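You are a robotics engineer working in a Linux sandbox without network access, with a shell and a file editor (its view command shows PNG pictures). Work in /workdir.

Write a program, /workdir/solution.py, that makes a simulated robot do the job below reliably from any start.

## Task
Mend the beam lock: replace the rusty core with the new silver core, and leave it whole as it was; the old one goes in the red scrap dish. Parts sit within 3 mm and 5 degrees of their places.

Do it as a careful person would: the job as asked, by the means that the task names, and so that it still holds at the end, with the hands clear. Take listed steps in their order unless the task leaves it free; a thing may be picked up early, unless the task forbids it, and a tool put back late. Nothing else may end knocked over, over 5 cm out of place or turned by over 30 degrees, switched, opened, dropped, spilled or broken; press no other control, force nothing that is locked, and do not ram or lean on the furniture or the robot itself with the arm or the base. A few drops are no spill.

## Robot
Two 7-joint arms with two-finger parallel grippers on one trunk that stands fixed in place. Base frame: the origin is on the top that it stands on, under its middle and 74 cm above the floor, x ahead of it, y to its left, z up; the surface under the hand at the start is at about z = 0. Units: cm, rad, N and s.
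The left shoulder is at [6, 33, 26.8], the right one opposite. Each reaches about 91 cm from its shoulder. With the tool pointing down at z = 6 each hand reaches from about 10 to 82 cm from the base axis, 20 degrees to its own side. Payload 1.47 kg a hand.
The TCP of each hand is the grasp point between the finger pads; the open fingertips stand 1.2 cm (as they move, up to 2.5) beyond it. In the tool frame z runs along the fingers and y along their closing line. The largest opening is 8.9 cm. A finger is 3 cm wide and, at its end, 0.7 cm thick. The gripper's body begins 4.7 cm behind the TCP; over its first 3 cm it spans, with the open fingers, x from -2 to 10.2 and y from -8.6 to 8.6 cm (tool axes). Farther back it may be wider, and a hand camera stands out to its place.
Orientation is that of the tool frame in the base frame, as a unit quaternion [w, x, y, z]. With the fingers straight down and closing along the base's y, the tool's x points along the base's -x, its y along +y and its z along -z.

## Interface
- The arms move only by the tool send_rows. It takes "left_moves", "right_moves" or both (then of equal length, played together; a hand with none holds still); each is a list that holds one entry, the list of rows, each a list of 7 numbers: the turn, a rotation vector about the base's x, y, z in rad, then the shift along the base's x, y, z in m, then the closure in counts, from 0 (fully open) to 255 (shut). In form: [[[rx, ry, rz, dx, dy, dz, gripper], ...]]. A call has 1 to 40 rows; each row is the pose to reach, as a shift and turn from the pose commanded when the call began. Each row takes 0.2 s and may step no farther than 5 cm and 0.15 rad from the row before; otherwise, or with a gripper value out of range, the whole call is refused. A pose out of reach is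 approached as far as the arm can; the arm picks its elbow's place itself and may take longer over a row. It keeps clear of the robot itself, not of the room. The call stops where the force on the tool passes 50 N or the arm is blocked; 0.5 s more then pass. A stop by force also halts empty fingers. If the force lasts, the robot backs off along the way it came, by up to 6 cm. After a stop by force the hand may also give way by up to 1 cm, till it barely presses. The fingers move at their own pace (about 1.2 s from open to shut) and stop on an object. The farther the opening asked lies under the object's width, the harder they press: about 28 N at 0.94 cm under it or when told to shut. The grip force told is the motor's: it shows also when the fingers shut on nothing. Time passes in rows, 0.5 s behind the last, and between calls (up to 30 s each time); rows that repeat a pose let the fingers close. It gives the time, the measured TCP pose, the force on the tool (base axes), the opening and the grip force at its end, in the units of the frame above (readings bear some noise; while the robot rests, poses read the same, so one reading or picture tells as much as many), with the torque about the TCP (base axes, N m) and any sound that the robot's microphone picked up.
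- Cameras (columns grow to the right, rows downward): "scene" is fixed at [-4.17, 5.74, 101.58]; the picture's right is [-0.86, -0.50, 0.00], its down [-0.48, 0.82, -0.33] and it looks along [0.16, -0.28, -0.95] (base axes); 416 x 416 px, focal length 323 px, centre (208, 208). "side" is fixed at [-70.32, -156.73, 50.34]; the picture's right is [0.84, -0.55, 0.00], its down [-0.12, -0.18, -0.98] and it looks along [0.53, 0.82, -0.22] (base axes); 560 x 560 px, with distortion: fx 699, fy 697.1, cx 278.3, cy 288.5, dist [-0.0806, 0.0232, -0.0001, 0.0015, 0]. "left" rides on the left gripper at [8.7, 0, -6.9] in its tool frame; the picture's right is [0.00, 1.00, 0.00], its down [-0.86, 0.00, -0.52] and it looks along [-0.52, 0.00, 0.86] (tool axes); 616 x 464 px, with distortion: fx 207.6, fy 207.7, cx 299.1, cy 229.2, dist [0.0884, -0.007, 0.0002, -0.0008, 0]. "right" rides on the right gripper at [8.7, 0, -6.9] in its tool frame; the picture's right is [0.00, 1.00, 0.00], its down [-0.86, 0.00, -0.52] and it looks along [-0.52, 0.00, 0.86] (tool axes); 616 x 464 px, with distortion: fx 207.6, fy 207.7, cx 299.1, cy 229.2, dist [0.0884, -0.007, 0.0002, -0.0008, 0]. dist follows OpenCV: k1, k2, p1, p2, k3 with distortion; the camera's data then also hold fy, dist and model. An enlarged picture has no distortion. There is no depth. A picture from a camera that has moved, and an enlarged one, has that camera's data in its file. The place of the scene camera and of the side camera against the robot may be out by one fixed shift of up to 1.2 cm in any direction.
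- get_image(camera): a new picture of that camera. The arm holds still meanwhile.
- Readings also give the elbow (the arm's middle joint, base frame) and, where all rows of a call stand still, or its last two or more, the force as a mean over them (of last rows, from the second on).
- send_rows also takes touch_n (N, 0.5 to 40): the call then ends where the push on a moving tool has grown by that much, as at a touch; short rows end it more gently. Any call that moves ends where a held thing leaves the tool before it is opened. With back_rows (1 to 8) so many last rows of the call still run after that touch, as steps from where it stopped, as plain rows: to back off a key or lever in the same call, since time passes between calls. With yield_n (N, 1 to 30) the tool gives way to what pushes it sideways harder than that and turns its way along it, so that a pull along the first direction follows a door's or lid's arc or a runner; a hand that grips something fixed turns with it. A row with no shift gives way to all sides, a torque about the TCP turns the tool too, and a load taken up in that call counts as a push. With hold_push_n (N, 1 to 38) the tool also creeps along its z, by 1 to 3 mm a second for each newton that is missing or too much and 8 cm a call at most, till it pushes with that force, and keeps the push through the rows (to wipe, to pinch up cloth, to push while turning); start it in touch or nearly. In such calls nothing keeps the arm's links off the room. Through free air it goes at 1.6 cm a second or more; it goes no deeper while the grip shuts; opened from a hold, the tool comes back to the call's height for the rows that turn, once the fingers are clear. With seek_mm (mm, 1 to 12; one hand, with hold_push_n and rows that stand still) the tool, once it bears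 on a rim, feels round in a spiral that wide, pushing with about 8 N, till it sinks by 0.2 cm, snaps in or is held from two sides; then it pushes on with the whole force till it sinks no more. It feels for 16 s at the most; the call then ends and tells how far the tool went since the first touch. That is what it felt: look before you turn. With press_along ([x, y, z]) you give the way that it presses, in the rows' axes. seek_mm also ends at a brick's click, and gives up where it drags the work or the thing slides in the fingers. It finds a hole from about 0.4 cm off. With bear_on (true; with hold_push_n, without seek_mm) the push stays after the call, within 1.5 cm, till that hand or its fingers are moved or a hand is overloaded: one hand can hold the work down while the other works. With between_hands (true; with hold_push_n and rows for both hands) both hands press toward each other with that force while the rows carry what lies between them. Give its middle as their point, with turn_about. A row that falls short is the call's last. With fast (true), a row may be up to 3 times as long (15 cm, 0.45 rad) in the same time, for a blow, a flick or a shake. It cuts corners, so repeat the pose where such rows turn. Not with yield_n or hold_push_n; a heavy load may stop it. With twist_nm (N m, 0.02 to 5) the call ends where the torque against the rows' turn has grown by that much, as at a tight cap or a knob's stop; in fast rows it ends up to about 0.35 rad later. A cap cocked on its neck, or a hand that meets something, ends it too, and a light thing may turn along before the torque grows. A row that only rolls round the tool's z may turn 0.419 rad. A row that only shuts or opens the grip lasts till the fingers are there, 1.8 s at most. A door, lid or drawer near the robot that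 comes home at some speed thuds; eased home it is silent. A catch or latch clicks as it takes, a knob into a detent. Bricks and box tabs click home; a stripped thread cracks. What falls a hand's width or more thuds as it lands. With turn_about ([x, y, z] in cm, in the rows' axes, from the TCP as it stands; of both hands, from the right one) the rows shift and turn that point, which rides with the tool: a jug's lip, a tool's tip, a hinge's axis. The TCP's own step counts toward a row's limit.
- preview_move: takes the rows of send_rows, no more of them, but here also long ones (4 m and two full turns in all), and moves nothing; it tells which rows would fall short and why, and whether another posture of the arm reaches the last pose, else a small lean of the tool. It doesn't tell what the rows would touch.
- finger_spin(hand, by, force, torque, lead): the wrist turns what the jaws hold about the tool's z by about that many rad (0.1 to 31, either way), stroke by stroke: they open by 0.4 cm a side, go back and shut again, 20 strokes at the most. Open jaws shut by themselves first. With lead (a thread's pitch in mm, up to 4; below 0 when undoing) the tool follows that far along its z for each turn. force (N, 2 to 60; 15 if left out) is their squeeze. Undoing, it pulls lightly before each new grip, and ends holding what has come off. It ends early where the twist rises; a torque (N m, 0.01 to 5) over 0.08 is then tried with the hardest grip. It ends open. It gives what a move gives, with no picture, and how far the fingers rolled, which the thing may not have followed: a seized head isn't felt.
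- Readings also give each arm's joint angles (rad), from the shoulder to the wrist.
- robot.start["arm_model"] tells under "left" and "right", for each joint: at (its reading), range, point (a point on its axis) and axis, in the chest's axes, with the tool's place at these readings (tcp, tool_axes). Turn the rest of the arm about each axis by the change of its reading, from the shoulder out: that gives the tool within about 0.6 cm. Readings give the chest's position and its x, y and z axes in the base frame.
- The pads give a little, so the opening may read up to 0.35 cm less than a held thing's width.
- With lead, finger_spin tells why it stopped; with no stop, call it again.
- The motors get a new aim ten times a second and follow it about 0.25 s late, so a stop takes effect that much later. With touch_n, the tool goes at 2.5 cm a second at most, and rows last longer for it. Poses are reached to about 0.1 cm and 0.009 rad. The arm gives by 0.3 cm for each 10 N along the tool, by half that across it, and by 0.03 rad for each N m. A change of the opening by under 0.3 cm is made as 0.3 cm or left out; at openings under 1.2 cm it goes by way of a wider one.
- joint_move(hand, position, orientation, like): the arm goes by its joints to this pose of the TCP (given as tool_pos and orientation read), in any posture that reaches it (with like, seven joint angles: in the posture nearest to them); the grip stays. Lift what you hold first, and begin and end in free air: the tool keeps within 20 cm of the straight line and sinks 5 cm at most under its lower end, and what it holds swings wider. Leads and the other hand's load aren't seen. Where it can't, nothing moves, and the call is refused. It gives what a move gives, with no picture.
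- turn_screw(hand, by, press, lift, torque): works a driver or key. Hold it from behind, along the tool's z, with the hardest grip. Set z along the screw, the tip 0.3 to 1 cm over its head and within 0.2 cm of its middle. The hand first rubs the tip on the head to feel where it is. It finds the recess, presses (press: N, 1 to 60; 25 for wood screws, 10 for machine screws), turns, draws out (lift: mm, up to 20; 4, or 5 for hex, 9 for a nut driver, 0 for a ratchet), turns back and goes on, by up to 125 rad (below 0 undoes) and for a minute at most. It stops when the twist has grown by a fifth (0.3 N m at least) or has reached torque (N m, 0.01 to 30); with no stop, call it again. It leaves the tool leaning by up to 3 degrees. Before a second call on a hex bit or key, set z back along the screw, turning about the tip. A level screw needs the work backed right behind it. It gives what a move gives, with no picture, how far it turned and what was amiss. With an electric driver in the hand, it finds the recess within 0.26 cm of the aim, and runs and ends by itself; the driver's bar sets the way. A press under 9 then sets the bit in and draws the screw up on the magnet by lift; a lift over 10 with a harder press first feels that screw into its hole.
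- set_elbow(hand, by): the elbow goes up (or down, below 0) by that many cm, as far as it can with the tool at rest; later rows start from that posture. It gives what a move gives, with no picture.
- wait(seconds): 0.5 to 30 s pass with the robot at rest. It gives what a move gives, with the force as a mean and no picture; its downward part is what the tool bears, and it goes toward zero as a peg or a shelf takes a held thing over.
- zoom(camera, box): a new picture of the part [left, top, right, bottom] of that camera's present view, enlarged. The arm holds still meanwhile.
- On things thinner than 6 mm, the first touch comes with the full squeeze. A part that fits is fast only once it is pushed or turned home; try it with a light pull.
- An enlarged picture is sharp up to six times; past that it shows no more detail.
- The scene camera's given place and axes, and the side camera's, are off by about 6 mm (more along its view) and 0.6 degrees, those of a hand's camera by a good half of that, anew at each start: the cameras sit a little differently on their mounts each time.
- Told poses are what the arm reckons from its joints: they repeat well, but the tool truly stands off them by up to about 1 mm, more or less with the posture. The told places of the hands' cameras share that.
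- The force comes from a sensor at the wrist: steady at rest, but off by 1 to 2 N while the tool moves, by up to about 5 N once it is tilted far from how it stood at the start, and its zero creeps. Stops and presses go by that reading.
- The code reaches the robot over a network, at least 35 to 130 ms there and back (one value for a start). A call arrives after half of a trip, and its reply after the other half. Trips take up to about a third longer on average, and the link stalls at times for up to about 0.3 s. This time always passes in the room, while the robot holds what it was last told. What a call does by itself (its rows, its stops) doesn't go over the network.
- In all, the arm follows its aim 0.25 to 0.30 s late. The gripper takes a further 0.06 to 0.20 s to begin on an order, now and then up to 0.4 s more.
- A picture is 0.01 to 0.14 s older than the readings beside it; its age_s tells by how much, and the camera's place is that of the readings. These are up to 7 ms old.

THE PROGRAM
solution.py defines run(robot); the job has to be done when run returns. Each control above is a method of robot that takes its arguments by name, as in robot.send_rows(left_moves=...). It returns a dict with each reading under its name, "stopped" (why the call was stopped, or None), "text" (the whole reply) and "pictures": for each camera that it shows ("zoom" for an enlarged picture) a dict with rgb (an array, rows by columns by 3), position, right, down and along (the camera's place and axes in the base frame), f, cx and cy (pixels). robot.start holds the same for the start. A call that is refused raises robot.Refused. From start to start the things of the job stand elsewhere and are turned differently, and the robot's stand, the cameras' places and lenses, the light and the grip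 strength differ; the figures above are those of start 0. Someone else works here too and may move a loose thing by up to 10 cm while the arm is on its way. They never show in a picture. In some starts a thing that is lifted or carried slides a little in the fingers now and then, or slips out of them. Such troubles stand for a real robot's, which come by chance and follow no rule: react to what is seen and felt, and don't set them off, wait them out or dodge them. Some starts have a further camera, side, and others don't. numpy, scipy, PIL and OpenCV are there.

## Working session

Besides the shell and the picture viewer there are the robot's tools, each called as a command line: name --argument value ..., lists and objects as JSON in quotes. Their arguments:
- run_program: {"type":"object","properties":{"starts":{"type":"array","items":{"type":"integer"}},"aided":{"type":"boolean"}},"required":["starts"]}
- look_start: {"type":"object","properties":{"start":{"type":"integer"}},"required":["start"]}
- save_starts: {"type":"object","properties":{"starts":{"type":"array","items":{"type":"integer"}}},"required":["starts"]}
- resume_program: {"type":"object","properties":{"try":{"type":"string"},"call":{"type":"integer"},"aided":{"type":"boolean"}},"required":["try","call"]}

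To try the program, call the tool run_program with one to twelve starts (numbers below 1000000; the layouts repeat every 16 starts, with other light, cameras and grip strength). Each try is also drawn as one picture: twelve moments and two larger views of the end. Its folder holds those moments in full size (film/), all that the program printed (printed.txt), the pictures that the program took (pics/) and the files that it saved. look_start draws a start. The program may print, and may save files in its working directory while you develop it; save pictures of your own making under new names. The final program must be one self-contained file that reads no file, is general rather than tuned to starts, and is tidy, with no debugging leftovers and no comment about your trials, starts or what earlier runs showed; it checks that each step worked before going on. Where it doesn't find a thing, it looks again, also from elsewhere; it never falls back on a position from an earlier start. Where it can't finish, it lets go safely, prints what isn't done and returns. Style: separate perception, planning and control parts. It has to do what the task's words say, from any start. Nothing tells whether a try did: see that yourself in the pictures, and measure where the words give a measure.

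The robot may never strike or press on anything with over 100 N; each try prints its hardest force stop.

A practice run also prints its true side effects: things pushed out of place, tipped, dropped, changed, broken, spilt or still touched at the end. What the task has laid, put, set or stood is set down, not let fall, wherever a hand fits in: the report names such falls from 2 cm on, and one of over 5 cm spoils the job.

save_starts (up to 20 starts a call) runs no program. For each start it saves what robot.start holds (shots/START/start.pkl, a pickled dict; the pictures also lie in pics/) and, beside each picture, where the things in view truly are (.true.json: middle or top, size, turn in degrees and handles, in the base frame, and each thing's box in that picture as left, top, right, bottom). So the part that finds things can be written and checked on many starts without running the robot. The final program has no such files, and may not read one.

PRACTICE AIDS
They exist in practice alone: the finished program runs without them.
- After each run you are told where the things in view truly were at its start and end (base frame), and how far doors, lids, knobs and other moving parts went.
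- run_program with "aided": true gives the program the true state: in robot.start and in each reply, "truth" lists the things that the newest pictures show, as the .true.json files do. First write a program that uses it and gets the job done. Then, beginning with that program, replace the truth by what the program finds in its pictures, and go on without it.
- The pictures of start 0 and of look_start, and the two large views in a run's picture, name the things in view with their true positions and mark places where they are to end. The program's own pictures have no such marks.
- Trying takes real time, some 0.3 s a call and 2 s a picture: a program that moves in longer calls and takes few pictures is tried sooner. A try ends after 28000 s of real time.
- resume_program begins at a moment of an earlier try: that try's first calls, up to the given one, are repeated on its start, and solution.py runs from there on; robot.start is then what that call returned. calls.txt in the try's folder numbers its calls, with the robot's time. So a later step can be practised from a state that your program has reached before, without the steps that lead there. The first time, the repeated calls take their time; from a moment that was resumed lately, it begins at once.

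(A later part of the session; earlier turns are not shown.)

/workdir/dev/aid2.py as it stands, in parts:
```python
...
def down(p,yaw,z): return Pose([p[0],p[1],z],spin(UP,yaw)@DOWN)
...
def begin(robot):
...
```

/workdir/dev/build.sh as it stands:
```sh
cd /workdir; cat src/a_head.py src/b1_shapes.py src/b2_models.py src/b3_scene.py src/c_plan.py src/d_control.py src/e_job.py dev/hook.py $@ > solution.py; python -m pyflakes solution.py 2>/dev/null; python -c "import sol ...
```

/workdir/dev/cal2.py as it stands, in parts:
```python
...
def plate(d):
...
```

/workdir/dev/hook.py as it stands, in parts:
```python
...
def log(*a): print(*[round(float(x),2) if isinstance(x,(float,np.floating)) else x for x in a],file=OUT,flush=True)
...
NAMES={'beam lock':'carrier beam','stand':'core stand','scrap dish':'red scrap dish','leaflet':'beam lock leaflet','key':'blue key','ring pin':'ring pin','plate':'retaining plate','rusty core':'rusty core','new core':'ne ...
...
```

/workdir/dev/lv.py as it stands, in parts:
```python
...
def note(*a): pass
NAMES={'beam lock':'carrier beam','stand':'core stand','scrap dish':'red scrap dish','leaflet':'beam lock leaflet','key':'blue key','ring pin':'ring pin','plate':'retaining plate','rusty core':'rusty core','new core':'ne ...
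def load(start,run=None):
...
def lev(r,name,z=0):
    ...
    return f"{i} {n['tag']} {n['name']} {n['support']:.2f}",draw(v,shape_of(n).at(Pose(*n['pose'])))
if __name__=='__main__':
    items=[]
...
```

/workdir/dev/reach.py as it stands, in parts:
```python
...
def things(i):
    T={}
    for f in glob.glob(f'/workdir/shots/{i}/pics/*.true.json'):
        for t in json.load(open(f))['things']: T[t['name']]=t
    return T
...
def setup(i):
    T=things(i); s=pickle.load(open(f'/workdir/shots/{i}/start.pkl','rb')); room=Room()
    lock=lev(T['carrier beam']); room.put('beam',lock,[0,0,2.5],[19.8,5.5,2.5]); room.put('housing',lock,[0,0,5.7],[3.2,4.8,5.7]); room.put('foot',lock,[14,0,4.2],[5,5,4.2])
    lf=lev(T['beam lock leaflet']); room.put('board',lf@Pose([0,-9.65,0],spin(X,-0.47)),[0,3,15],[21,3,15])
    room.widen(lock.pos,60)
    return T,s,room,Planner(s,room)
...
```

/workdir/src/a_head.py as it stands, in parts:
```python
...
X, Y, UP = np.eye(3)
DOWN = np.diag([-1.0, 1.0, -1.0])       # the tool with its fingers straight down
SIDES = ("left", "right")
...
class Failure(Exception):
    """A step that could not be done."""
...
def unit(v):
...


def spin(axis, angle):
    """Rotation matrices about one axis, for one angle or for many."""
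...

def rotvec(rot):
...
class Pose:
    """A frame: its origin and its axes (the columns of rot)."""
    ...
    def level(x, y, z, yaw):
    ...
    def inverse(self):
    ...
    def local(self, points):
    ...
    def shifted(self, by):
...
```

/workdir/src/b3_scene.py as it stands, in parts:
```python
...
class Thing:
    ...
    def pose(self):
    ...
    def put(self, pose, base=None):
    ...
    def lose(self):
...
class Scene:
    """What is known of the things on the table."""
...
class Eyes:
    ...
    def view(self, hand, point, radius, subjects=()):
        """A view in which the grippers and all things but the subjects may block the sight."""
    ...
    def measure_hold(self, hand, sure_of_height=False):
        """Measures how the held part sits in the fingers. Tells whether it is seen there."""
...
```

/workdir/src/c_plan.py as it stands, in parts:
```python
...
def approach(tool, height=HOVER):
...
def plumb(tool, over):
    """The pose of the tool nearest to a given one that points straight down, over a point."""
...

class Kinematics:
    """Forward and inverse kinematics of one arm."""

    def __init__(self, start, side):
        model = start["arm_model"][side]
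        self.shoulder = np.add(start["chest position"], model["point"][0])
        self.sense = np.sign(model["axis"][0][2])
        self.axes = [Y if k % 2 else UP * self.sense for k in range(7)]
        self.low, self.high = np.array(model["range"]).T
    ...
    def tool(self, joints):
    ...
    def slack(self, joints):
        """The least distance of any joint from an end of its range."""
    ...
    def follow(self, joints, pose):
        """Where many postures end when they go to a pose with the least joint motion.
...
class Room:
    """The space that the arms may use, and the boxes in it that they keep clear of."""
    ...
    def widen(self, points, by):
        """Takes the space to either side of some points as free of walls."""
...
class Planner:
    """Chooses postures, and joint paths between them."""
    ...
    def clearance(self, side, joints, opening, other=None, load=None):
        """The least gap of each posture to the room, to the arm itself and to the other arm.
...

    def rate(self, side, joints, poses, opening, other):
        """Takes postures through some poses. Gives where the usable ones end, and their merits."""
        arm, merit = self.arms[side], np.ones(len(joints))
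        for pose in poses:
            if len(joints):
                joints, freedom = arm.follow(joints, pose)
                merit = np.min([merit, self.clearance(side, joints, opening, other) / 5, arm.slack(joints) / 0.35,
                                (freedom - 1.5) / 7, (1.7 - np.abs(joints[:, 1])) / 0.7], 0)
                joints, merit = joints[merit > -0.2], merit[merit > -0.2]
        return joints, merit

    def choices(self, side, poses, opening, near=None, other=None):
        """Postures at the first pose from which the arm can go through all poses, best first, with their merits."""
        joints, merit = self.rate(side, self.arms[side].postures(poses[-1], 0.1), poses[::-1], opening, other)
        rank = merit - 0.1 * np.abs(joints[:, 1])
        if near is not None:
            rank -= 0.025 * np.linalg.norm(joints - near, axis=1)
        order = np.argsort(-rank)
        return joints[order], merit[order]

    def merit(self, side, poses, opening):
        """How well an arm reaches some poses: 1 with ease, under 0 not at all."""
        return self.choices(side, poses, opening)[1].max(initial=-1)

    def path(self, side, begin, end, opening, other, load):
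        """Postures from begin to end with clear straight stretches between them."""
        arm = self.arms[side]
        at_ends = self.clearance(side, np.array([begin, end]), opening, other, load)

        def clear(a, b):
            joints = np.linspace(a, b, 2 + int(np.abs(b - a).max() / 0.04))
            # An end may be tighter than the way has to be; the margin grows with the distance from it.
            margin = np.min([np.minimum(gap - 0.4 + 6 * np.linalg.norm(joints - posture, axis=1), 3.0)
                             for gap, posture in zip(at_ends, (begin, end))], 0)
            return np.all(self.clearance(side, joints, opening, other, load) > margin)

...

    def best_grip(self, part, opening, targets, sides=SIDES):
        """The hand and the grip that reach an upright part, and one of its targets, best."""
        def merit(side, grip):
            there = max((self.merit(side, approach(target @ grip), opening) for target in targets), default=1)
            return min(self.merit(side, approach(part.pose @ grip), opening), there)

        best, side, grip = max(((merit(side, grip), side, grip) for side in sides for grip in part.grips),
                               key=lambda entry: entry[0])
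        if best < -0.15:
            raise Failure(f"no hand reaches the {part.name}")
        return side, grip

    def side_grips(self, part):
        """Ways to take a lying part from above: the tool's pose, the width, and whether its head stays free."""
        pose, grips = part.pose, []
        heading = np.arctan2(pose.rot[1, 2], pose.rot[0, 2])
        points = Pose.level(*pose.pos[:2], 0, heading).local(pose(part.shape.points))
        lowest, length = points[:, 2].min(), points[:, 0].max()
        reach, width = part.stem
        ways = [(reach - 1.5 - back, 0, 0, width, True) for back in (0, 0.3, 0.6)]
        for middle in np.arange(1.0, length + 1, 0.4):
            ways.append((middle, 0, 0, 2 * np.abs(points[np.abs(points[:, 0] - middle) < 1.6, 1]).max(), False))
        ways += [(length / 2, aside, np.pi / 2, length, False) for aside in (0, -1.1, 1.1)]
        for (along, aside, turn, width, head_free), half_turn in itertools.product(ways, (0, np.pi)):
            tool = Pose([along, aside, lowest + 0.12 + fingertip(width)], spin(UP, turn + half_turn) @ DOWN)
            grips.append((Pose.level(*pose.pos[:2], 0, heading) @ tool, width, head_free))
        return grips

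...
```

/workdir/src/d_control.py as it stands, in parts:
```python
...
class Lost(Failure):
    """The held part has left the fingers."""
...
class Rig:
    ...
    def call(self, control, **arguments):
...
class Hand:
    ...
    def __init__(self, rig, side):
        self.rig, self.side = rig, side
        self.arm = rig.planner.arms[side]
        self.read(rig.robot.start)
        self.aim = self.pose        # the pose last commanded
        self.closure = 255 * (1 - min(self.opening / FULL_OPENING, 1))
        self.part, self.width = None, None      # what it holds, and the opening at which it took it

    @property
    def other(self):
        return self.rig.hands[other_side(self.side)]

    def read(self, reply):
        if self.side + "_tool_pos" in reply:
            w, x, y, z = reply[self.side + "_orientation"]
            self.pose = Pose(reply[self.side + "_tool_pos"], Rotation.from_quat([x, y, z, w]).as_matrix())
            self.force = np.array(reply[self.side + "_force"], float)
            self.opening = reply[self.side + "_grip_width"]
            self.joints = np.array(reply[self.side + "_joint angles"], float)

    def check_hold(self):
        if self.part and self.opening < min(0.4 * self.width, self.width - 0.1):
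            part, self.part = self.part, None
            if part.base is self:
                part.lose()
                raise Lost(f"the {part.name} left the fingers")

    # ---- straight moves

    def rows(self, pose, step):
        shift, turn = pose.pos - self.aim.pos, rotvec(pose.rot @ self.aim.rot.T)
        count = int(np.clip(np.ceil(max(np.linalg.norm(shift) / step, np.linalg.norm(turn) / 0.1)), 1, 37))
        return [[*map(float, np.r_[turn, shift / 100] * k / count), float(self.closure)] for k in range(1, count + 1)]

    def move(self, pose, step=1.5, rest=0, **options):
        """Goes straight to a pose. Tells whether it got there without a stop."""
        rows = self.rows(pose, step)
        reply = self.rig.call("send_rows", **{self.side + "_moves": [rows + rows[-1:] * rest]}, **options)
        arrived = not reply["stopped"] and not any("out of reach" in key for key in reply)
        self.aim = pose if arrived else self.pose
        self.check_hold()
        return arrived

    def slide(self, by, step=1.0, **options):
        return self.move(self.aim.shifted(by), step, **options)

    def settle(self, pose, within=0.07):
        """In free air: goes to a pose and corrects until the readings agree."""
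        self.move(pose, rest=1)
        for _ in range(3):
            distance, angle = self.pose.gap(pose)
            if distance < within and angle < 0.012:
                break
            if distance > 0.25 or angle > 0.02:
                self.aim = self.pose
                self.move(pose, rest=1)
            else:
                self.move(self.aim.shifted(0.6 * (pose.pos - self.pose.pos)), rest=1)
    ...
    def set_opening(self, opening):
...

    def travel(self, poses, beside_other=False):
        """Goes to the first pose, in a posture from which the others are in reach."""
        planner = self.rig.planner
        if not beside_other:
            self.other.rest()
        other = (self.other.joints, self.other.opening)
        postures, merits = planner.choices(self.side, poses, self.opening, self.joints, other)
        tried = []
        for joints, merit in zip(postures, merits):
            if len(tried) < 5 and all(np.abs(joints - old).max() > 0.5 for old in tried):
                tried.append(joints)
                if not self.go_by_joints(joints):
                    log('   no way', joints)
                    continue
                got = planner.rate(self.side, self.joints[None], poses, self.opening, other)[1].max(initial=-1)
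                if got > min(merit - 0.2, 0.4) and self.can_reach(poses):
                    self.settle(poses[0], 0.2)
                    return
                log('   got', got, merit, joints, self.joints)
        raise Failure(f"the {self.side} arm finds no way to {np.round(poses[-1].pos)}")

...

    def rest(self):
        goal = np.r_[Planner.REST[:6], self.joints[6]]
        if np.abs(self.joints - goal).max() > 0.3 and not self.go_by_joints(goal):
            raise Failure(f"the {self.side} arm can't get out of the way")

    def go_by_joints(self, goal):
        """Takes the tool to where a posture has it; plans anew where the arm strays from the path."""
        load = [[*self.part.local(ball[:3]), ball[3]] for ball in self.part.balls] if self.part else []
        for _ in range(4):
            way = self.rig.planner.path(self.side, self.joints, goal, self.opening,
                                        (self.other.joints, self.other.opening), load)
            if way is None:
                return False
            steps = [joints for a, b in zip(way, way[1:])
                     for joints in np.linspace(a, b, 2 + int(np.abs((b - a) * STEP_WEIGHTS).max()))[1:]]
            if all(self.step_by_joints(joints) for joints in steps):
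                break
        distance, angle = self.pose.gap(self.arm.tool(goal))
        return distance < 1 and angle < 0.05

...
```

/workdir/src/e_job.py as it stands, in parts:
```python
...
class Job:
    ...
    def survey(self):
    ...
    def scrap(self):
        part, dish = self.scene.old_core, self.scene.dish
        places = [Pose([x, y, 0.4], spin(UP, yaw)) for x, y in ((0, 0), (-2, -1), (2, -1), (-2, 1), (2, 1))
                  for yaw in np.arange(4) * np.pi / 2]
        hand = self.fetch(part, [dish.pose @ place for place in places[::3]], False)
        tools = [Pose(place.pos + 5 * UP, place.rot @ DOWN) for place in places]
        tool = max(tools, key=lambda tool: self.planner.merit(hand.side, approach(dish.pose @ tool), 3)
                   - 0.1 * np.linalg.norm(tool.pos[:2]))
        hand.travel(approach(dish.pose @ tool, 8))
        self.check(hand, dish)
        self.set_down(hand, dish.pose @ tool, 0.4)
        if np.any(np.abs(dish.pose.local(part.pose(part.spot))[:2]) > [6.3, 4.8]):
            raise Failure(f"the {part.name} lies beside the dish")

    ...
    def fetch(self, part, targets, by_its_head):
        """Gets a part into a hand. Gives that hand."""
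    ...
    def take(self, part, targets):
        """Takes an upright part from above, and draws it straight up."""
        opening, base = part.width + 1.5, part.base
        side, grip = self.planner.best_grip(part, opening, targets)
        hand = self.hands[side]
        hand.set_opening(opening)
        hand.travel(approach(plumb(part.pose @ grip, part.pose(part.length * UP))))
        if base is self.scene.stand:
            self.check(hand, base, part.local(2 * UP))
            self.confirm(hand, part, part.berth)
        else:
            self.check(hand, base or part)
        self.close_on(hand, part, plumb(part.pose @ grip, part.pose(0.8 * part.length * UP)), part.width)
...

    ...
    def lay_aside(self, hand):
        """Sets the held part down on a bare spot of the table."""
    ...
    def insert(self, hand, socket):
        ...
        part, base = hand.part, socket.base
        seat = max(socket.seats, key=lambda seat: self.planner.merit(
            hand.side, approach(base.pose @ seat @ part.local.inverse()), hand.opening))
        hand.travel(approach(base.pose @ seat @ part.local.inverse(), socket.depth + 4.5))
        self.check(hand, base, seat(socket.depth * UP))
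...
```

```bash
cd /workdir && cat > dev/reach2.py <<'E'
from lv import *
import json
def truths(i):
    T={}
    for f in glob.glob(f'/workdir/shots/{i}/pics/*.true.json'):
        for t in json.load(open(f))['things']: T[t['name']]=t
    for r in load(160+i): T.update(r['truth'])
    return T
def setup(i):
    T=truths(i); s=pickle.load(open(f'/workdir/shots/{i}/start.pkl','rb')); sc=Scene(); r={'truth':T}
    for t in (sc.lock,sc.stand,sc.dish): t.put(lev(r,t.name))
    sc.leaflet.put(lev(r,'leaflet')@Pose([0,-9.65,0])); room=Room(sc); room.widen(sc.lock.pose.pos,60)
    return T,s,sc,room,Planner(s,room)
def dig(m): return '%s'%('.' if m<-0.15 else '-' if m<0 else min(9,int(m*10)))
if __name__=='__main__':
  for i in range(16):
    T,s,sc,room,P=setup(i)
    for low in (-1.65,0.0):
        for a in P.arms.values(): a.low[5]=low
        out=f'{i:2d} {low:5}'
        for n,part,sock in [('key',sc.key,sc.key.home),('sK',sc.key,sc.key.berth),('pin',sc.pin,sc.pin.home),('sP',sc.pin,sc.pin.berth),('plate',sc.plate,sc.plate.home)]:
            out+=f' |{n}'
            for side in SIDES: out+=' '+side[0]+''.join(dig(P.merit(side,approach(sock.base.pose@sock.seats[0]@g),part.width+1.5)) for g in part.grips)
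        out+=' |dish'
        for side in SIDES: out+=' '+side[0]+''.join(dig(P.merit(side,approach(sc.dish.pose@Pose([0,0,5.4],spin(UP,a*np.pi/2)@DOWN)),3)) for a in range(4))
        c=T['new silver core']; out+=' |new'
        for side in SIDES: out+=' '+side[0]+''.join(dig(P.merit(side,approach(Pose([*c['centre'][:2],2.6],spin(UP,a*np.pi/2)@DOWN)),3)) for a in range(4))
        print(out,flush=True)
E
cd dev && time python reach2.py
```

```text
 0 -1.65 |key l99 r99 |sK l99 r99 |pin l99 r99 |sP l99 r99 |plate l69 r69 |dish l.... r9999 |new l5959 r5959
 0   0.0 |key l99 r44 |sK l99 r99 |pin l99 r55 |sP l99 r99 |plate l69 r33 |dish l.... r5665 |new l2111 r5959
 1 -1.65 |key l99 r99 |sK l76 r.. |pin l99 r99 |sP l99 r.. |plate l99 r99 |dish l9959 r8856 |new l9999 r....
 1   0.0 |key l45 r99 |sK l.. r.. |pin l56 r99 |sP l22 r.. |plate l44 r99 |dish l9959 r1111 |new l9999 r....
 2 -1.65 |key l99 r99 |sK l99 r99 |pin l99 r99 |sP l99 r99 |plate l59 r69 |dish l.... r9999 |new l8978 r8989
 2   0.0 |key l99 r33 |sK l89 r99 |pin l99 r55 |sP l89 r99 |plate l59 r22 |dish l.... r7777 |new l2211 r8989
 3 -1.65 |key l99 r99 |sK l99 r99 |pin l99 r99 |sP l99 r99 |plate l99 r99 |dish l.... r8488 |new l9998 r8888
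 3   0.0 |key l99 r88 |sK l00 r99 |pin l99 r99 |sP l44 r99 |plate l99 r88 |dish l.... r0000 |new l1111 r8888
 4 -1.65 |key l88 r88 |sK l66 r77 |pin l99 r99 |sP l99 r99 |plate l99 r99 |dish l2.22 r5.55 |new l4545 r4545
 4   0.0 |key l88 r88 |sK l.. r77 |pin l99 r99 |sP l-0 r99 |plate l99 r99 |dish l2.22 r.... |new l-..- r4545
 5 -1.65 |key l99 r99 |sK l71 r.. |pin l99 r99 |sP l99 r.. |plate l99 r99 |dish l9999 r9999 |new l8989 r....
 5   0.0 |key l56 r99 |sK l.. r.. |pin l78 r99 |sP l11 r.. |plate l66 r99 |dish l9999 r4444 |new l6676 r....
 6 -1.65 |key l99 r99 |sK l77 r88 |pin l99 r99 |sP l99 r99 |plate l99 r99 |dish l2.24 r3.34 |new l9998 r8888
 6   0.0 |key l99 r99 |sK l.. r88 |pin l99 r99 |sP l00 r99 |plate l99 r99 |dish l2.24 r.... |new l3333 r8888
 7 -1.65 |key l99 r99 |sK l99 r99 |pin l99 r99 |sP l99 r99 |plate l99 r99 |dish l.... r3777 |new l7676 r8696
 7   0.0 |key l99 r87 |sK l11 r99 |pin l99 r98 |sP l55 r99 |plate l99 r77 |dish l.... r...- |new l.... r8696
 8 -1.65 |key l99 r99 |sK l99 r99 |pin l99 r99 |sP l99 r99 |plate l99 r99 |dish l.... r7488 |new l9999 r9999
 8   0.0 |key l99 r98 |sK l44 r99 |pin l99 r99 |sP l66 r99 |plate l99 r99 |dish l.... r0000 |new l3444 r9999
 9 -1.65 |key l99 r99 |sK l47 r39 |pin l99 r99 |sP l99 r99 |plate l99 r99 |dish l5.56 r6.66 |new l.333 r.222
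 9   0.0 |key l99 r99 |sK l.. r39 |pin l99 r99 |sP l11 r99 |plate l99 r99 |dish l5.56 r.... |new l.... r.222
10 -1.65 |key l99 r99 |sK l77 r.. |pin l99 r99 |sP l99 r.. |plate l99 r99 |dish l9969 r8867 |new l5959 r....
10   0.0 |key l56 r99 |sK l.. r.. |pin l78 r99 |sP l33 r.. |plate l56 r99 |dish l9969 r00.0 |new l5858 r....
11 -1.65 |key l99 r99 |sK l99 r99 |pin l99 r99 |sP l99 r99 |plate l19 r39 |dish l.... r9999 |new l4646 r4646
11   0.0 |key l99 r22 |sK l99 r99 |pin l99 r44 |sP l99 r99 |plate l19 r11 |dish l.... r6666 |new l4646 r4646
12 -1.65 |key l99 r99 |sK l55 r55 |pin l99 r99 |sP l99 r99 |plate l09 r29 |dish l.... r9999 |new l9999 r9999
12   0.0 |key l99 r22 |sK l55 r55 |pin l99 r44 |sP l99 r99 |plate l09 r12 |dish l.... r6666 |new l6987 r9999
13 -1.65 |key l99 r99 |sK l70 r.. |pin l99 r99 |sP l87 r.. |plate l99 r99 |dish l9999 r9999 |new l9999 r....
13   0.0 |key l44 r99 |sK l.. r.. |pin l56 r99 |sP l11 r.. |plate l44 r99 |dish l9999 r6656 |new l9999 r....
14 -1.65 |key l99 r99 |sK l36 r26 |pin l99 r99 |sP l88 r99 |plate l99 r99 |dish l4.44 r6-66 |new l.554 r.344
14   0.0 |key l99 r99 |sK l.. r26 |pin l99 r99 |sP l.. r99 |plate l99 r99 |dish l4.44 r.... |new l.... r.344
15 -1.65 |key l99 r99 |sK l11 r00 |pin l99 r99 |sP l77 r44 |plate l99 r99 |dish l8.89 r6-66 |new l4666 r....
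15   0.0 |key l99 r99 |sK l.. r00 |pin l99 r99 |sP l.. r44 |plate l99 r99 |dish l8.89 r.... |new l.... r....
real	0m9.758s
user	0m9.626s
sys	0m0.300s
```

```bash
cd /workdir/dev && cat > x.py <<'E'
from reach2 import *
import re
T,s,sc,room,P=setup(2); arm=P.arms['left']
for l in open('/workdir/runs/021_start2/log.txt'):
    if 'refused' in l:
        a,b=[np.array(x.split(),float) for x in re.findall(r'\[(.*?)\]',l)]
        pa,pb=arm.tool(a),arm.tool(b)
        J=np.linspace(a,b,12)
        print(b,pa.pos,int(np.degrees(np.arccos(-pa.rot[2,2]))),'->',pb.pos,int(np.degrees(np.arccos(-pb.rot[2,2]))),'clear',P.clearance('left',J,1,None,[]).min().round(1),'free',arm.follow(b[None],pb)[1].round(1))
E
python x.py; grep -l "found no way" ../runs/*/printed.txt ../runs/*/log.txt 2>/dev/null
```

```text
[-0.1   0.51  1.45  2.23  1.97 -0.7   1.33] [ 31.87 -23.54  14.34] 44 -> [31.36 -4.89 13.9 ] 26 clear 5.3 free [6.7]
[ 0.22  0.54  1.38  2.14  2.1  -0.91  0.97] [ 31.87 -23.54  14.34] 44 -> [22.88 -6.38 14.3 ] 19 clear 4.1 free [7.9]
[ 0.13  0.54  1.41  2.2   2.01 -0.88  1.09] [ 31.87 -23.54  14.34] 44 -> [25.61 -5.41 13.8 ] 21 clear 4.6 free [7.8]
[-0.1   0.55  1.5   2.25  2.17 -0.93  0.85] [ 31.87 -23.54  14.34] 44 -> [27.22  1.58 13.08] 13 clear 5.0 free [7.7]
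[ 0.83  0.41  0.49  2.08  0.94 -0.41  1.42] [ 31.87 -23.54  14.34] 44 -> [ 35.85 -24.37  19.79] 52 clear 4.7 free [2.8]
[ 1.79  0.51 -1.03  2.15 -1.4  -0.69 -0.62] [ 33.62 -31.22  18.36] 55 -> [ 29.   -18.55  15.6 ] 43 clear 4.4 free [4.5]
[ 1.76  0.63 -0.98  2.12 -1.31 -0.63 -0.53] [ 33.62 -31.22  18.36] 55 -> [ 30.76 -19.07  10.88] 39 clear 2.7 free [4.]
[ 1.75  0.57 -0.88  2.02 -1.15 -0.67 -0.31] [ 33.62 -31.22  18.36] 55 -> [ 26.75 -26.88  18.6 ] 52 clear 5.8 free [4.5]
[ 0.46  0.49  0.93  1.99  1.76 -0.3   1.15] [ 24.69 -32.39  18.62] 49 -> [ 30.37 -21.48  15.01] 42 clear 3.5 free [1.5]
[ 0.47  0.51  0.9   1.98  1.73 -0.34  1.15] [ 24.69 -32.39  18.62] 49 -> [ 32.34 -20.57  14.19] 41 clear 3.4 free [1.7]
[ 0.43  0.5   0.89  2.01  1.72 -0.3   1.16] [ 24.69 -32.39  18.62] 49 -> [ 33.68 -19.26  13.38] 40 clear 3.4 free [1.3]
[ 0.48  0.53  0.9   1.97  1.7  -0.35  1.13] [ 24.69 -32.39  18.62] 49 -> [ 32.27 -21.06  13.91] 41 clear 3.2 free [1.7]
[ 0.52 -0.15  0.45  2.31  1.46 -0.46  1.1 ] [ 32.44 -24.93  29.87] 46 -> [48.74  1.31 35.58] 63 clear 6.0 free [2.5]
[ 0.78  0.11  0.41  2.09  1.3  -0.19  1.33] [ 32.44 -24.93  29.87] 46 -> [ 39.79 -19.14  30.71] 57 clear 6.9 free [0.3]
[ 0.57  0.    0.35  2.15  1.27 -0.36  1.33] [ 32.44 -24.93  29.87] 46 -> [53.02 -3.85 36.59] 64 clear 5.5 free [1.5]
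[ 0.6   0.07  0.45  2.    1.36 -0.14  1.22] [ 32.44 -24.93  29.87] 46 -> [ 46.77 -15.78  37.01] 63 clear 6.6 free [0.7]
[ 1.29  0.34 -0.45  2.02 -1.14 -0.4   0.73] [ 39.48 -25.33  28.03] 54 -> [ 35.79 -24.73  24.5 ] 55 clear 5.7 free [2.1]
[ 1.31  0.34 -0.47  2.03 -1.09 -0.4   0.68] [ 39.48 -25.33  28.03] 54 -> [ 36.17 -24.72  24.68] 56 clear 5.7 free [2.2]
[ 1.31  0.34 -0.47  2.03 -1.09 -0.4   0.68] [ 39.48 -25.33  28.03] 54 -> [ 36.17 -24.72  24.68] 56 clear 5.7 free [2.2]
[ 1.31  0.34 -0.47  2.03 -1.09 -0.4   0.68] [ 39.48 -25.33  28.03] 54 -> [ 36.17 -24.72  24.68] 56 clear 5.7 free [2.2]
../runs/014_start5/printed.txt
../runs/017_start0/printed.txt
../runs/021_start2/log.txt
```

```bash
cd /workdir && python - <<'E'
import re
p='src/c_plan.py'; s=open(p).read()
a=s.index("    def rate(self, side, joints, poses, opening, other):"); b=s.index("    def merit(self, side, poses, opening):")
s=s[:a]+'''    def rate(self, side, joints, poses, opening, other):
        """Takes postures through some poses. Gives where they end, and their merits: -1 for those of no use."""
        arm, joints, merit = self.arms[side], np.array(joints), np.ones(len(joints))
        for pose in poses:
            alive = merit > -0.2
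            if alive.any():
                there, freedom = arm.follow(joints[alive], pose)
                joints[alive] = there
                merit[alive] = np.min([merit[alive], self.clearance(side, there, opening, other) / 5, (freedom - 1.5) / 7,
                                       arm.slack(there) / 0.35, (1.7 - np.abs(there[:, 1])) / 0.7], 0)
        return joints, np.where(merit > -0.2, merit, -1)

    def worth(self, side, joints, poses, later, opening, other):
        """How well postures serve for some poses and, less weighty, for going on to later ones."""
        joints, now = self.rate(side, joints, poses, opening, other)
        then = self.rate(side, joints, later, opening, other)[1]
        return np.where(now > -1, np.minimum(now, 0.5) + 0.1 * now + 0.6 * np.clip(then, -0.2, 0.4), -1)

    def starts(self, side, poses, opening, other=None):
        """Postures at the first pose from which the arm can go through all poses, and their merits."""
        joints, merit = self.rate(side, self.arms[side].postures(poses[-1], 0.1), poses[::-1], opening, other)
        return joints[merit > -1], merit[merit > -1]

    def choices(self, side, poses, later, opening, near, other):
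        """Such postures with their worth; first those that are good, natural and near to a given one."""
        joints = self.starts(side, poses, opening, other)[0]
        worth = self.worth(side, joints, poses, later, opening, other)
        order = np.argsort(np.abs(joints) @ [0, 0.1, 0, 0, 0.1, 0, 0] + 0.04 * np.linalg.norm(joints - near, axis=1) - worth)
        return joints[order], worth[order]

'''+s[b:]
s=s.replace("return self.choices(side, poses, opening)[1].max(initial=-1)","return self.starts(side, poses, opening)[1].max(initial=-1)")
s=s.replace('''    def path(self, side, begin, end, opening, other, load):''','''    def glides(self, side, joints, begin, end, opening, other, load):
        """Clear ways for the tool from one pose to another, the low and short ones first, with their last postures."""
        arm, turn = self.arms[side], rotvec(end.rot @ begin.rot.T)
        angle = np.linalg.norm(turn)
        turns = [turn, turn * (1 - 2 * np.pi / angle)] if angle > 1 else [turn]
        for turn, bow, rise in itertools.product(turns, (0, 5, 10), (0, 3, 7, 12)):
            way, postures = arch(begin, end, turn, bow, rise), [np.array([joints])]
            for pose in way:
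                there, freedom = arm.follow(postures[-1], pose)
                if freedom[0] < 2 or arm.slack(there)[0] < 0.05:
                    break
                postures.append(there)
            else:
                gaps = self.clearance(side, np.vstack(postures[1:]), opening, other, load)
                places = np.array([pose.pos for pose in way])
                # An end may be tighter than the way has to be; the margin grows with the distance from it.
                margin = np.min([gaps[k] - 0.3 + 0.15 * np.linalg.norm(places - places[k], axis=1) for k in (0, -1)], 0)
                if np.all(gaps > np.minimum(margin, 2.0)):
                    yield way, postures[-1]

    def path(self, side, begin, end, opening, other, load):''')
s=s.replace('''            # An end may be tighter than the way has to be; the margin grows with the distance from it.
            margin = np.min([np.minimum(gap - 0.4''','''            margin = np.min([np.minimum(gap - 0.4''')
s=s.replace('''class Kinematics:''','''def arch(begin, end, turn, bow, rise):
    """Poses in short steps from one to another: up, across with a turn and a bow away from the robot, and down."""
    top = max(begin.pos[2], end.pos[2]) + rise
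    first, last = (np.r_[pose.pos[:2], top] for pose in (begin, end))

    def shares(length, angle=0.0):
        return np.linspace(0, 1, 1 + int(np.ceil(max(length / 2.5, angle / 0.13))))[1:]

    return ([begin] + [begin.shifted(share * (first - begin.pos)) for share in shares(top - begin.pos[2])]
            + [Pose(first + share * (last - first) + bow * np.sin(np.pi * share) * X, spin(turn, share) @ begin.rot)
               for share in shares(np.linalg.norm(last - first) + 2 * bow, np.linalg.norm(turn))]
            + [end.shifted((1 - share) * (last - end.pos)) for share in shares(top - end.pos[2])])


class Kinematics:''')
open(p,'w').write(s)

p='src/d_control.py'; s=open(p).read()
a=s.index("    def check_hold(self):"); b=s.index("    def slide(self")
s=s[:a]+'''    def check_hold(self, reply):
        if self.part and (self.opening < min(0.4 * self.width, self.width - 0.1)
                          or "left the tool" in str(reply["stopped"])):
            part, self.part = self.part, None
            if part.base is self:
                part.lose()
                raise Lost(f"the {part.name} left the fingers")

    # ---- straight moves

    def rows(self, poses):
        return [[*map(float, np.r_[rotvec(pose.rot @ self.aim.rot.T), (pose.pos - self.aim.pos) / 100, self.closure])]
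                for pose in poses]

    def play(self, poses, **options):
        """Goes through some poses, a row each. Tells whether it got to the last without a stop."""
        reply = self.rig.call("send_rows", **{self.side + "_moves": [self.rows(poses)]}, **options)
        arrived = not reply["stopped"] and not any("out of reach" in key for key in reply)
        self.aim = poses[-1] if arrived else self.pose
        if not arrived and not options: log('   rows', reply["text"][:200])
        self.check_hold(reply)
        return arrived

    def move(self, pose, step=1.5, rest=0, **options):
        """Goes straight to a pose, in steps of a length, and rests there for some rows."""
        shift, turn = pose.pos - self.aim.pos, rotvec(pose.rot @ self.aim.rot.T)
        count = int(np.clip(np.ceil(max(np.linalg.norm(shift) / step, np.linalg.norm(turn) / 0.1)), 1, 37))
        return self.play([Pose(self.aim.pos + share * shift, spin(turn, share) @ self.aim.rot)
                          for share in np.arange(1, count) / count] + [pose] * (1 + rest), **options)

'''+s[b:]
a=s.index("    def travel(self"); b=s.index("    def rest(self):")
s=s[:a]+'''    @property
    def load(self):
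        """Balls that cover the held part, in the tool frame."""
        return [[*self.part.local(ball[:3]), ball[3]] for ball in self.part.balls] if self.part else []

    def travel(self, poses, later=(), beside_other=False):
        """Goes to the first pose, in a posture from which the others are in reach, and later ones if it can be."""
        planner = self.rig.planner
        if not beside_other:
            self.other.rest()
        other = (self.other.joints, self.other.opening)
        postures, worths = planner.choices(self.side, poses, later, self.opening, self.joints, other)

        def serves(joints, best):
            worth = planner.worth(self.side, joints, poses, later, self.opening, other)[0]
            if worth <= max(best - (0.45 if self.part else 0.2), min(best - 0.1, 0.3)): log('   worth', worth, best)
            return worth > max(best - (0.45 if self.part else 0.2), min(best - 0.1, 0.3))

        if len(postures):
            ways = planner.glides(self.side, self.joints, self.aim, poses[0], self.opening, other, self.load)
            way, guess = next(((way, joints) for way, joints in itertools.islice(ways, 3) if serves(joints, worths[0])), (None, None))
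            if way and self.glide(way) and not log('   glided', self.side, len(way), self.joints - guess[0]) and serves(self.joints[None], worths[0]) and self.can_reach(poses):
                return self.settle(poses[0], 0.2)
        tried = []
        for joints, worth in zip(postures, worths):
            if len(tried) < 5 and all(np.abs(joints - old).max() > 0.5 for old in tried):
                tried.append(joints)
                log('   by joints', self.side, self.part and self.part.name, self.joints, joints, worth)
                if self.go_by_joints(joints) and serves(self.joints[None], worth) and self.can_reach(poses):
                    return self.settle(poses[0], 0.2)
        raise Failure(f"the {self.side} arm finds no way to {np.round(poses[-1].pos)}")

    def glide(self, way):
        """Takes the tool along a way. Tells whether the arm could follow it."""
        return all(self.play(way[k:k + 20]) for k in range(0, len(way), 20))

    def can_reach(self, poses):
        text = self.rig.call("preview_move", **{self.side + "_moves": [self.rows(poses)]})["text"]
        if "every row is in reach" not in text: log('   preview', text[:300])
        return "every row is in reach" in text

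'''+s[b:]
s=s.replace('''        load = [[*self.part.local(ball[:3]), ball[3]] for ball in self.part.balls] if self.part else []
        for _ in range(4):''','''        for _ in range(4):''').replace("(self.other.joints, self.other.opening), load)","(self.other.joints, self.other.opening), self.load)")
s=s.replace("        self.check_hold()\n","        self.check_hold(reply)\n")
open(p,'w').write(s)

p='src/c_plan.py'; s=open(p).read()
a=s.index("    def best_grip("); b=s.index("    def side_grips(")
s=s[:a]+'''    def best_grip(self, part, opening, targets):
        """The hand and the grip that reach an upright part and go on to one of its targets best, and the poses there."""
        options = []
        for side, grip in itertools.product(SIDES, part.grips):
            poses = approach(part.pose @ grip)
            joints = self.starts(side, poses, opening)[0]
            for later in [approach(target @ grip) for target in targets] or [[]]:
                there = self.merit(side, later, opening) if later else 1
                if len(joints) and there > -1:
                    worth = self.worth(side, joints, poses, later, opening, None).max()
                    options.append((worth + min(there, 0.4), side, grip, later))
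        if not options:
            raise Failure(f"no hand reaches the {part.name}")
        return max(options, key=lambda entry: entry[0])[1:]

'''+s[b:]
open(p,'w').write(s)
p='src/e_job.py'; s=open(p).read()
s=s.replace("side, grip = self.planner.best_grip(part, opening, targets)","side, grip, later = self.planner.best_grip(part, opening, targets)")
s=s.replace("hand.travel(approach(plumb(part.pose @ grip, part.pose(part.length * UP))))","hand.travel(approach(plumb(part.pose @ grip, part.pose(part.length * UP))), later)")
s=s.replace('''        seat = max(socket.seats, key=lambda seat: self.planner.merit(
            hand.side, approach(base.pose @ seat @ part.local.inverse()), hand.opening))
''','''        seat = socket.seats[self.planner.easiest(
            hand, [approach(base.pose @ seat @ part.local.inverse()) for seat in socket.seats])]
''')
s=s.replace('''        tool = max(tools, key=lambda tool: self.planner.merit(hand.side, approach(dish.pose @ tool), 3)
                   - 0.1 * np.linalg.norm(tool.pos[:2]))
''','''        tool = tools[self.planner.easiest(hand, [approach(dish.pose @ tool) for tool in tools])]
''')
open(p,'w').write(s)
p='src/c_plan.py'; s=open(p).read()
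s=s.replace('''    def glides(self''','''    def easiest(self, hand, options):
        """Which of some runs of poses an arm reaches best from where it is; earlier ones are preferred."""
        def worth(k):
            direct = self.rate(hand.side, hand.joints[None], options[k], hand.opening, None)[1][0]
            return min(self.merit(hand.side, options[k], hand.opening), 0.5) + np.clip(direct, -0.2, 0.5) - 0.005 * k

        return max(range(len(options)), key=worth)

    def glides(self''')
open(p,'w').write(s)
E
cat > dev/col2.py <<'E'
def lev(name,z=0):
    t=TRUTH[NAMES[name]]; return Pose.level(*t['centre'][:2],z,np.radians(t['yaw']))
def looks(s,part,name):
    c=np.array(TRUTH[name]['centre']); log('lying',TRUTH[name])
    for h,dy in ((9,0),(9,np.pi/2),(9,np.pi),(9,-np.pi/2),(22,0)):
        tool=Pose([c[0],c[1],h],spin(UP,dy)@DOWN)
        side=max(SIDES,key=lambda side:s.planner.merit(side,[tool],7)); hand=s.hands[side]; hand.set_opening(7.5)
        try: hand.travel([tool])
        except Failure as e: log(e); continue
        v=s.eyes.view(hand,c,4); log('view',v.index)
def collect(s):
    sc=s.scene; s.survey()
    for part,name in ((sc.key,'blue key'),(sc.pin,'ring pin')):
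        hand=s.fetch(part,[],False)
        p=np.array([26,0,24.]); hand.travel([Pose(p,spin(UP,0)@DOWN)]); s.eyes.measure_hold(hand)
        o=hand.other; sg=1 if o.side=='left' else -1; o.set_opening(7.5)
        z=unit([0,-sg,-0.35]); x=unit(np.cross(np.cross(z,UP),z))
        for x in (x,np.cross(z,x)):
            tool=Pose(part.pose(part.spot)-9*z,np.c_[x,np.cross(z,x),z])
            try: o.travel([tool],beside_other=True)
            except Failure as e: log(e); continue
            v=s.eyes.view(o,part.pose([0,0,2]),3.5,[part]); log('side view',v.index,TRUTH[name]); break
        try: s.lay_aside(hand)
        except Failure as e: log(e)
        looks(s,part,name)
        part.put(Pose(TRUTH[name]['centre']))
Job.steps=lambda s:[('collect',lambda:collect(s))]
Job.ATTEMPTS=1
E
sh dev/build.sh dev/col2.py
```

```text
(no output)
```

run_program --starts '[3,6]' --aided true

```text
start 3: the program ran to its end; ended at 317 s after 239 calls; force stops 0; side effects: none; picture: runs/022_start3/film.png
truly, at the start (base frame, cm): carrier beam middle [23.5, -13.8, 4.2], turned -81.0 degrees; new silver core middle [26.5, 28.1, 0.9], turned -83.0 degrees; retaining plate middle [23.5, -13.8, 8.1], turned -81.0 degrees; ring pin middle [26.3, -13.4, 8.5], turned -81.0 degrees; blue key middle [23.5, -13.8, 8.8], turned -81.0 degrees; rusty core middle [23.5, -13.8, 6.9], turned -81.0 degrees; scrap dish top [17.3, -47.2, 0.4], turned -112.0 degrees; beam lock leaflet middle [43.8, -11.5, 13.3], turned -88.0 degrees; red scrap dish middle [17.3, -47.2, 1.5], turned -112.0 degrees; core stand middle [20.5, 18.2, 1.2], turned -114.0 degrees; green t-shirt middle [31.3, -74.7, 4.1], its own corners (two of the hem, then the upper outer ends) [[44.4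, -74.8, 0.3], [29.7, -77.1, 0.2], [40.9, -64.2, 0.1], [39.8, -81.4, 0.1]], the middle of its top edge [18.2, -72.1, 0.8], 13% lying open
truly, at the end (base frame, cm): carrier beam middle [23.5, -13.8, 4.2], turned -81.0 degrees; new silver core middle [26.5, 28.1, 0.9], turned -83.0 degrees; retaining plate middle [23.5, -13.8, 8.1], turned -81.0 degrees; ring pin middle [29.9, 14.6, 0.4], turned -42.0 degrees; blue key middle [33.6, 16.2, 2.6], turned 0.0 degrees; rusty core middle [23.5, -13.8, 6.9], turned -81.0 degrees; scrap dish top [17.3, -47.2, 0.4], turned -112.0 degrees; core stand middle [20.5, 18.2, 1.2], turned -114.0 degrees; beam lock leaflet middle [43.8, -11.5, 13.3], turned -88.0 degrees
 cpu 35

start 6: the program ran to its end; ended at 360 s after 218 calls; force stops 0; side effects: none; picture: runs/022_start6/film.png
truly, at the start (base frame, cm): carrier beam middle [14.5, -4.4, 4.2], turned -96.0 degrees; new silver core middle [28.3, 28.3, 0.8], turned -41.0 degrees; retaining plate middle [14.5, -4.4, 8.1], turned -96.0 degrees; ring pin middle [17.3, -4.7, 8.5], turned -96.0 degrees; blue key middle [14.5, -4.4, 8.8], turned -96.0 degrees; scrap dish top [18.4, -35.0, 0.4], turned -100.0 degrees; beam lock leaflet middle [42.6, -7.1, 13.3], turned -93.0 degrees; core stand middle [21.4, 27.9, 1.2], turned -99.0 degrees; red scrap dish middle [18.4, -35.0, 1.5], turned -100.0 degrees
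truly, at the end (base frame, cm): carrier beam middle [14.5, -4.4, 4.2], turned -96.0 degrees; new silver core middle [28.3, 28.3, 0.8], turned -41.0 degrees; retaining plate middle [14.5, -4.4, 8.1], turned -96.0 degrees; ring pin middle [28.7, -6.1, 0.4], turned -53.0 degrees; blue key middle [29.5, -17.2, 0.3], turned -2.0 degrees; scrap dish top [18.4, -35.0, 0.4], turned -100.0 degrees; beam lock leaflet middle [42.6, -7.1, 13.3], turned -93.0 degrees; red scrap dish middle [18.4, -35.0, 1.5], turned -100.0 degrees; core stand middle [21.4, 27.9, 1.2], turned -99.0 degrees
 cpu 29
```

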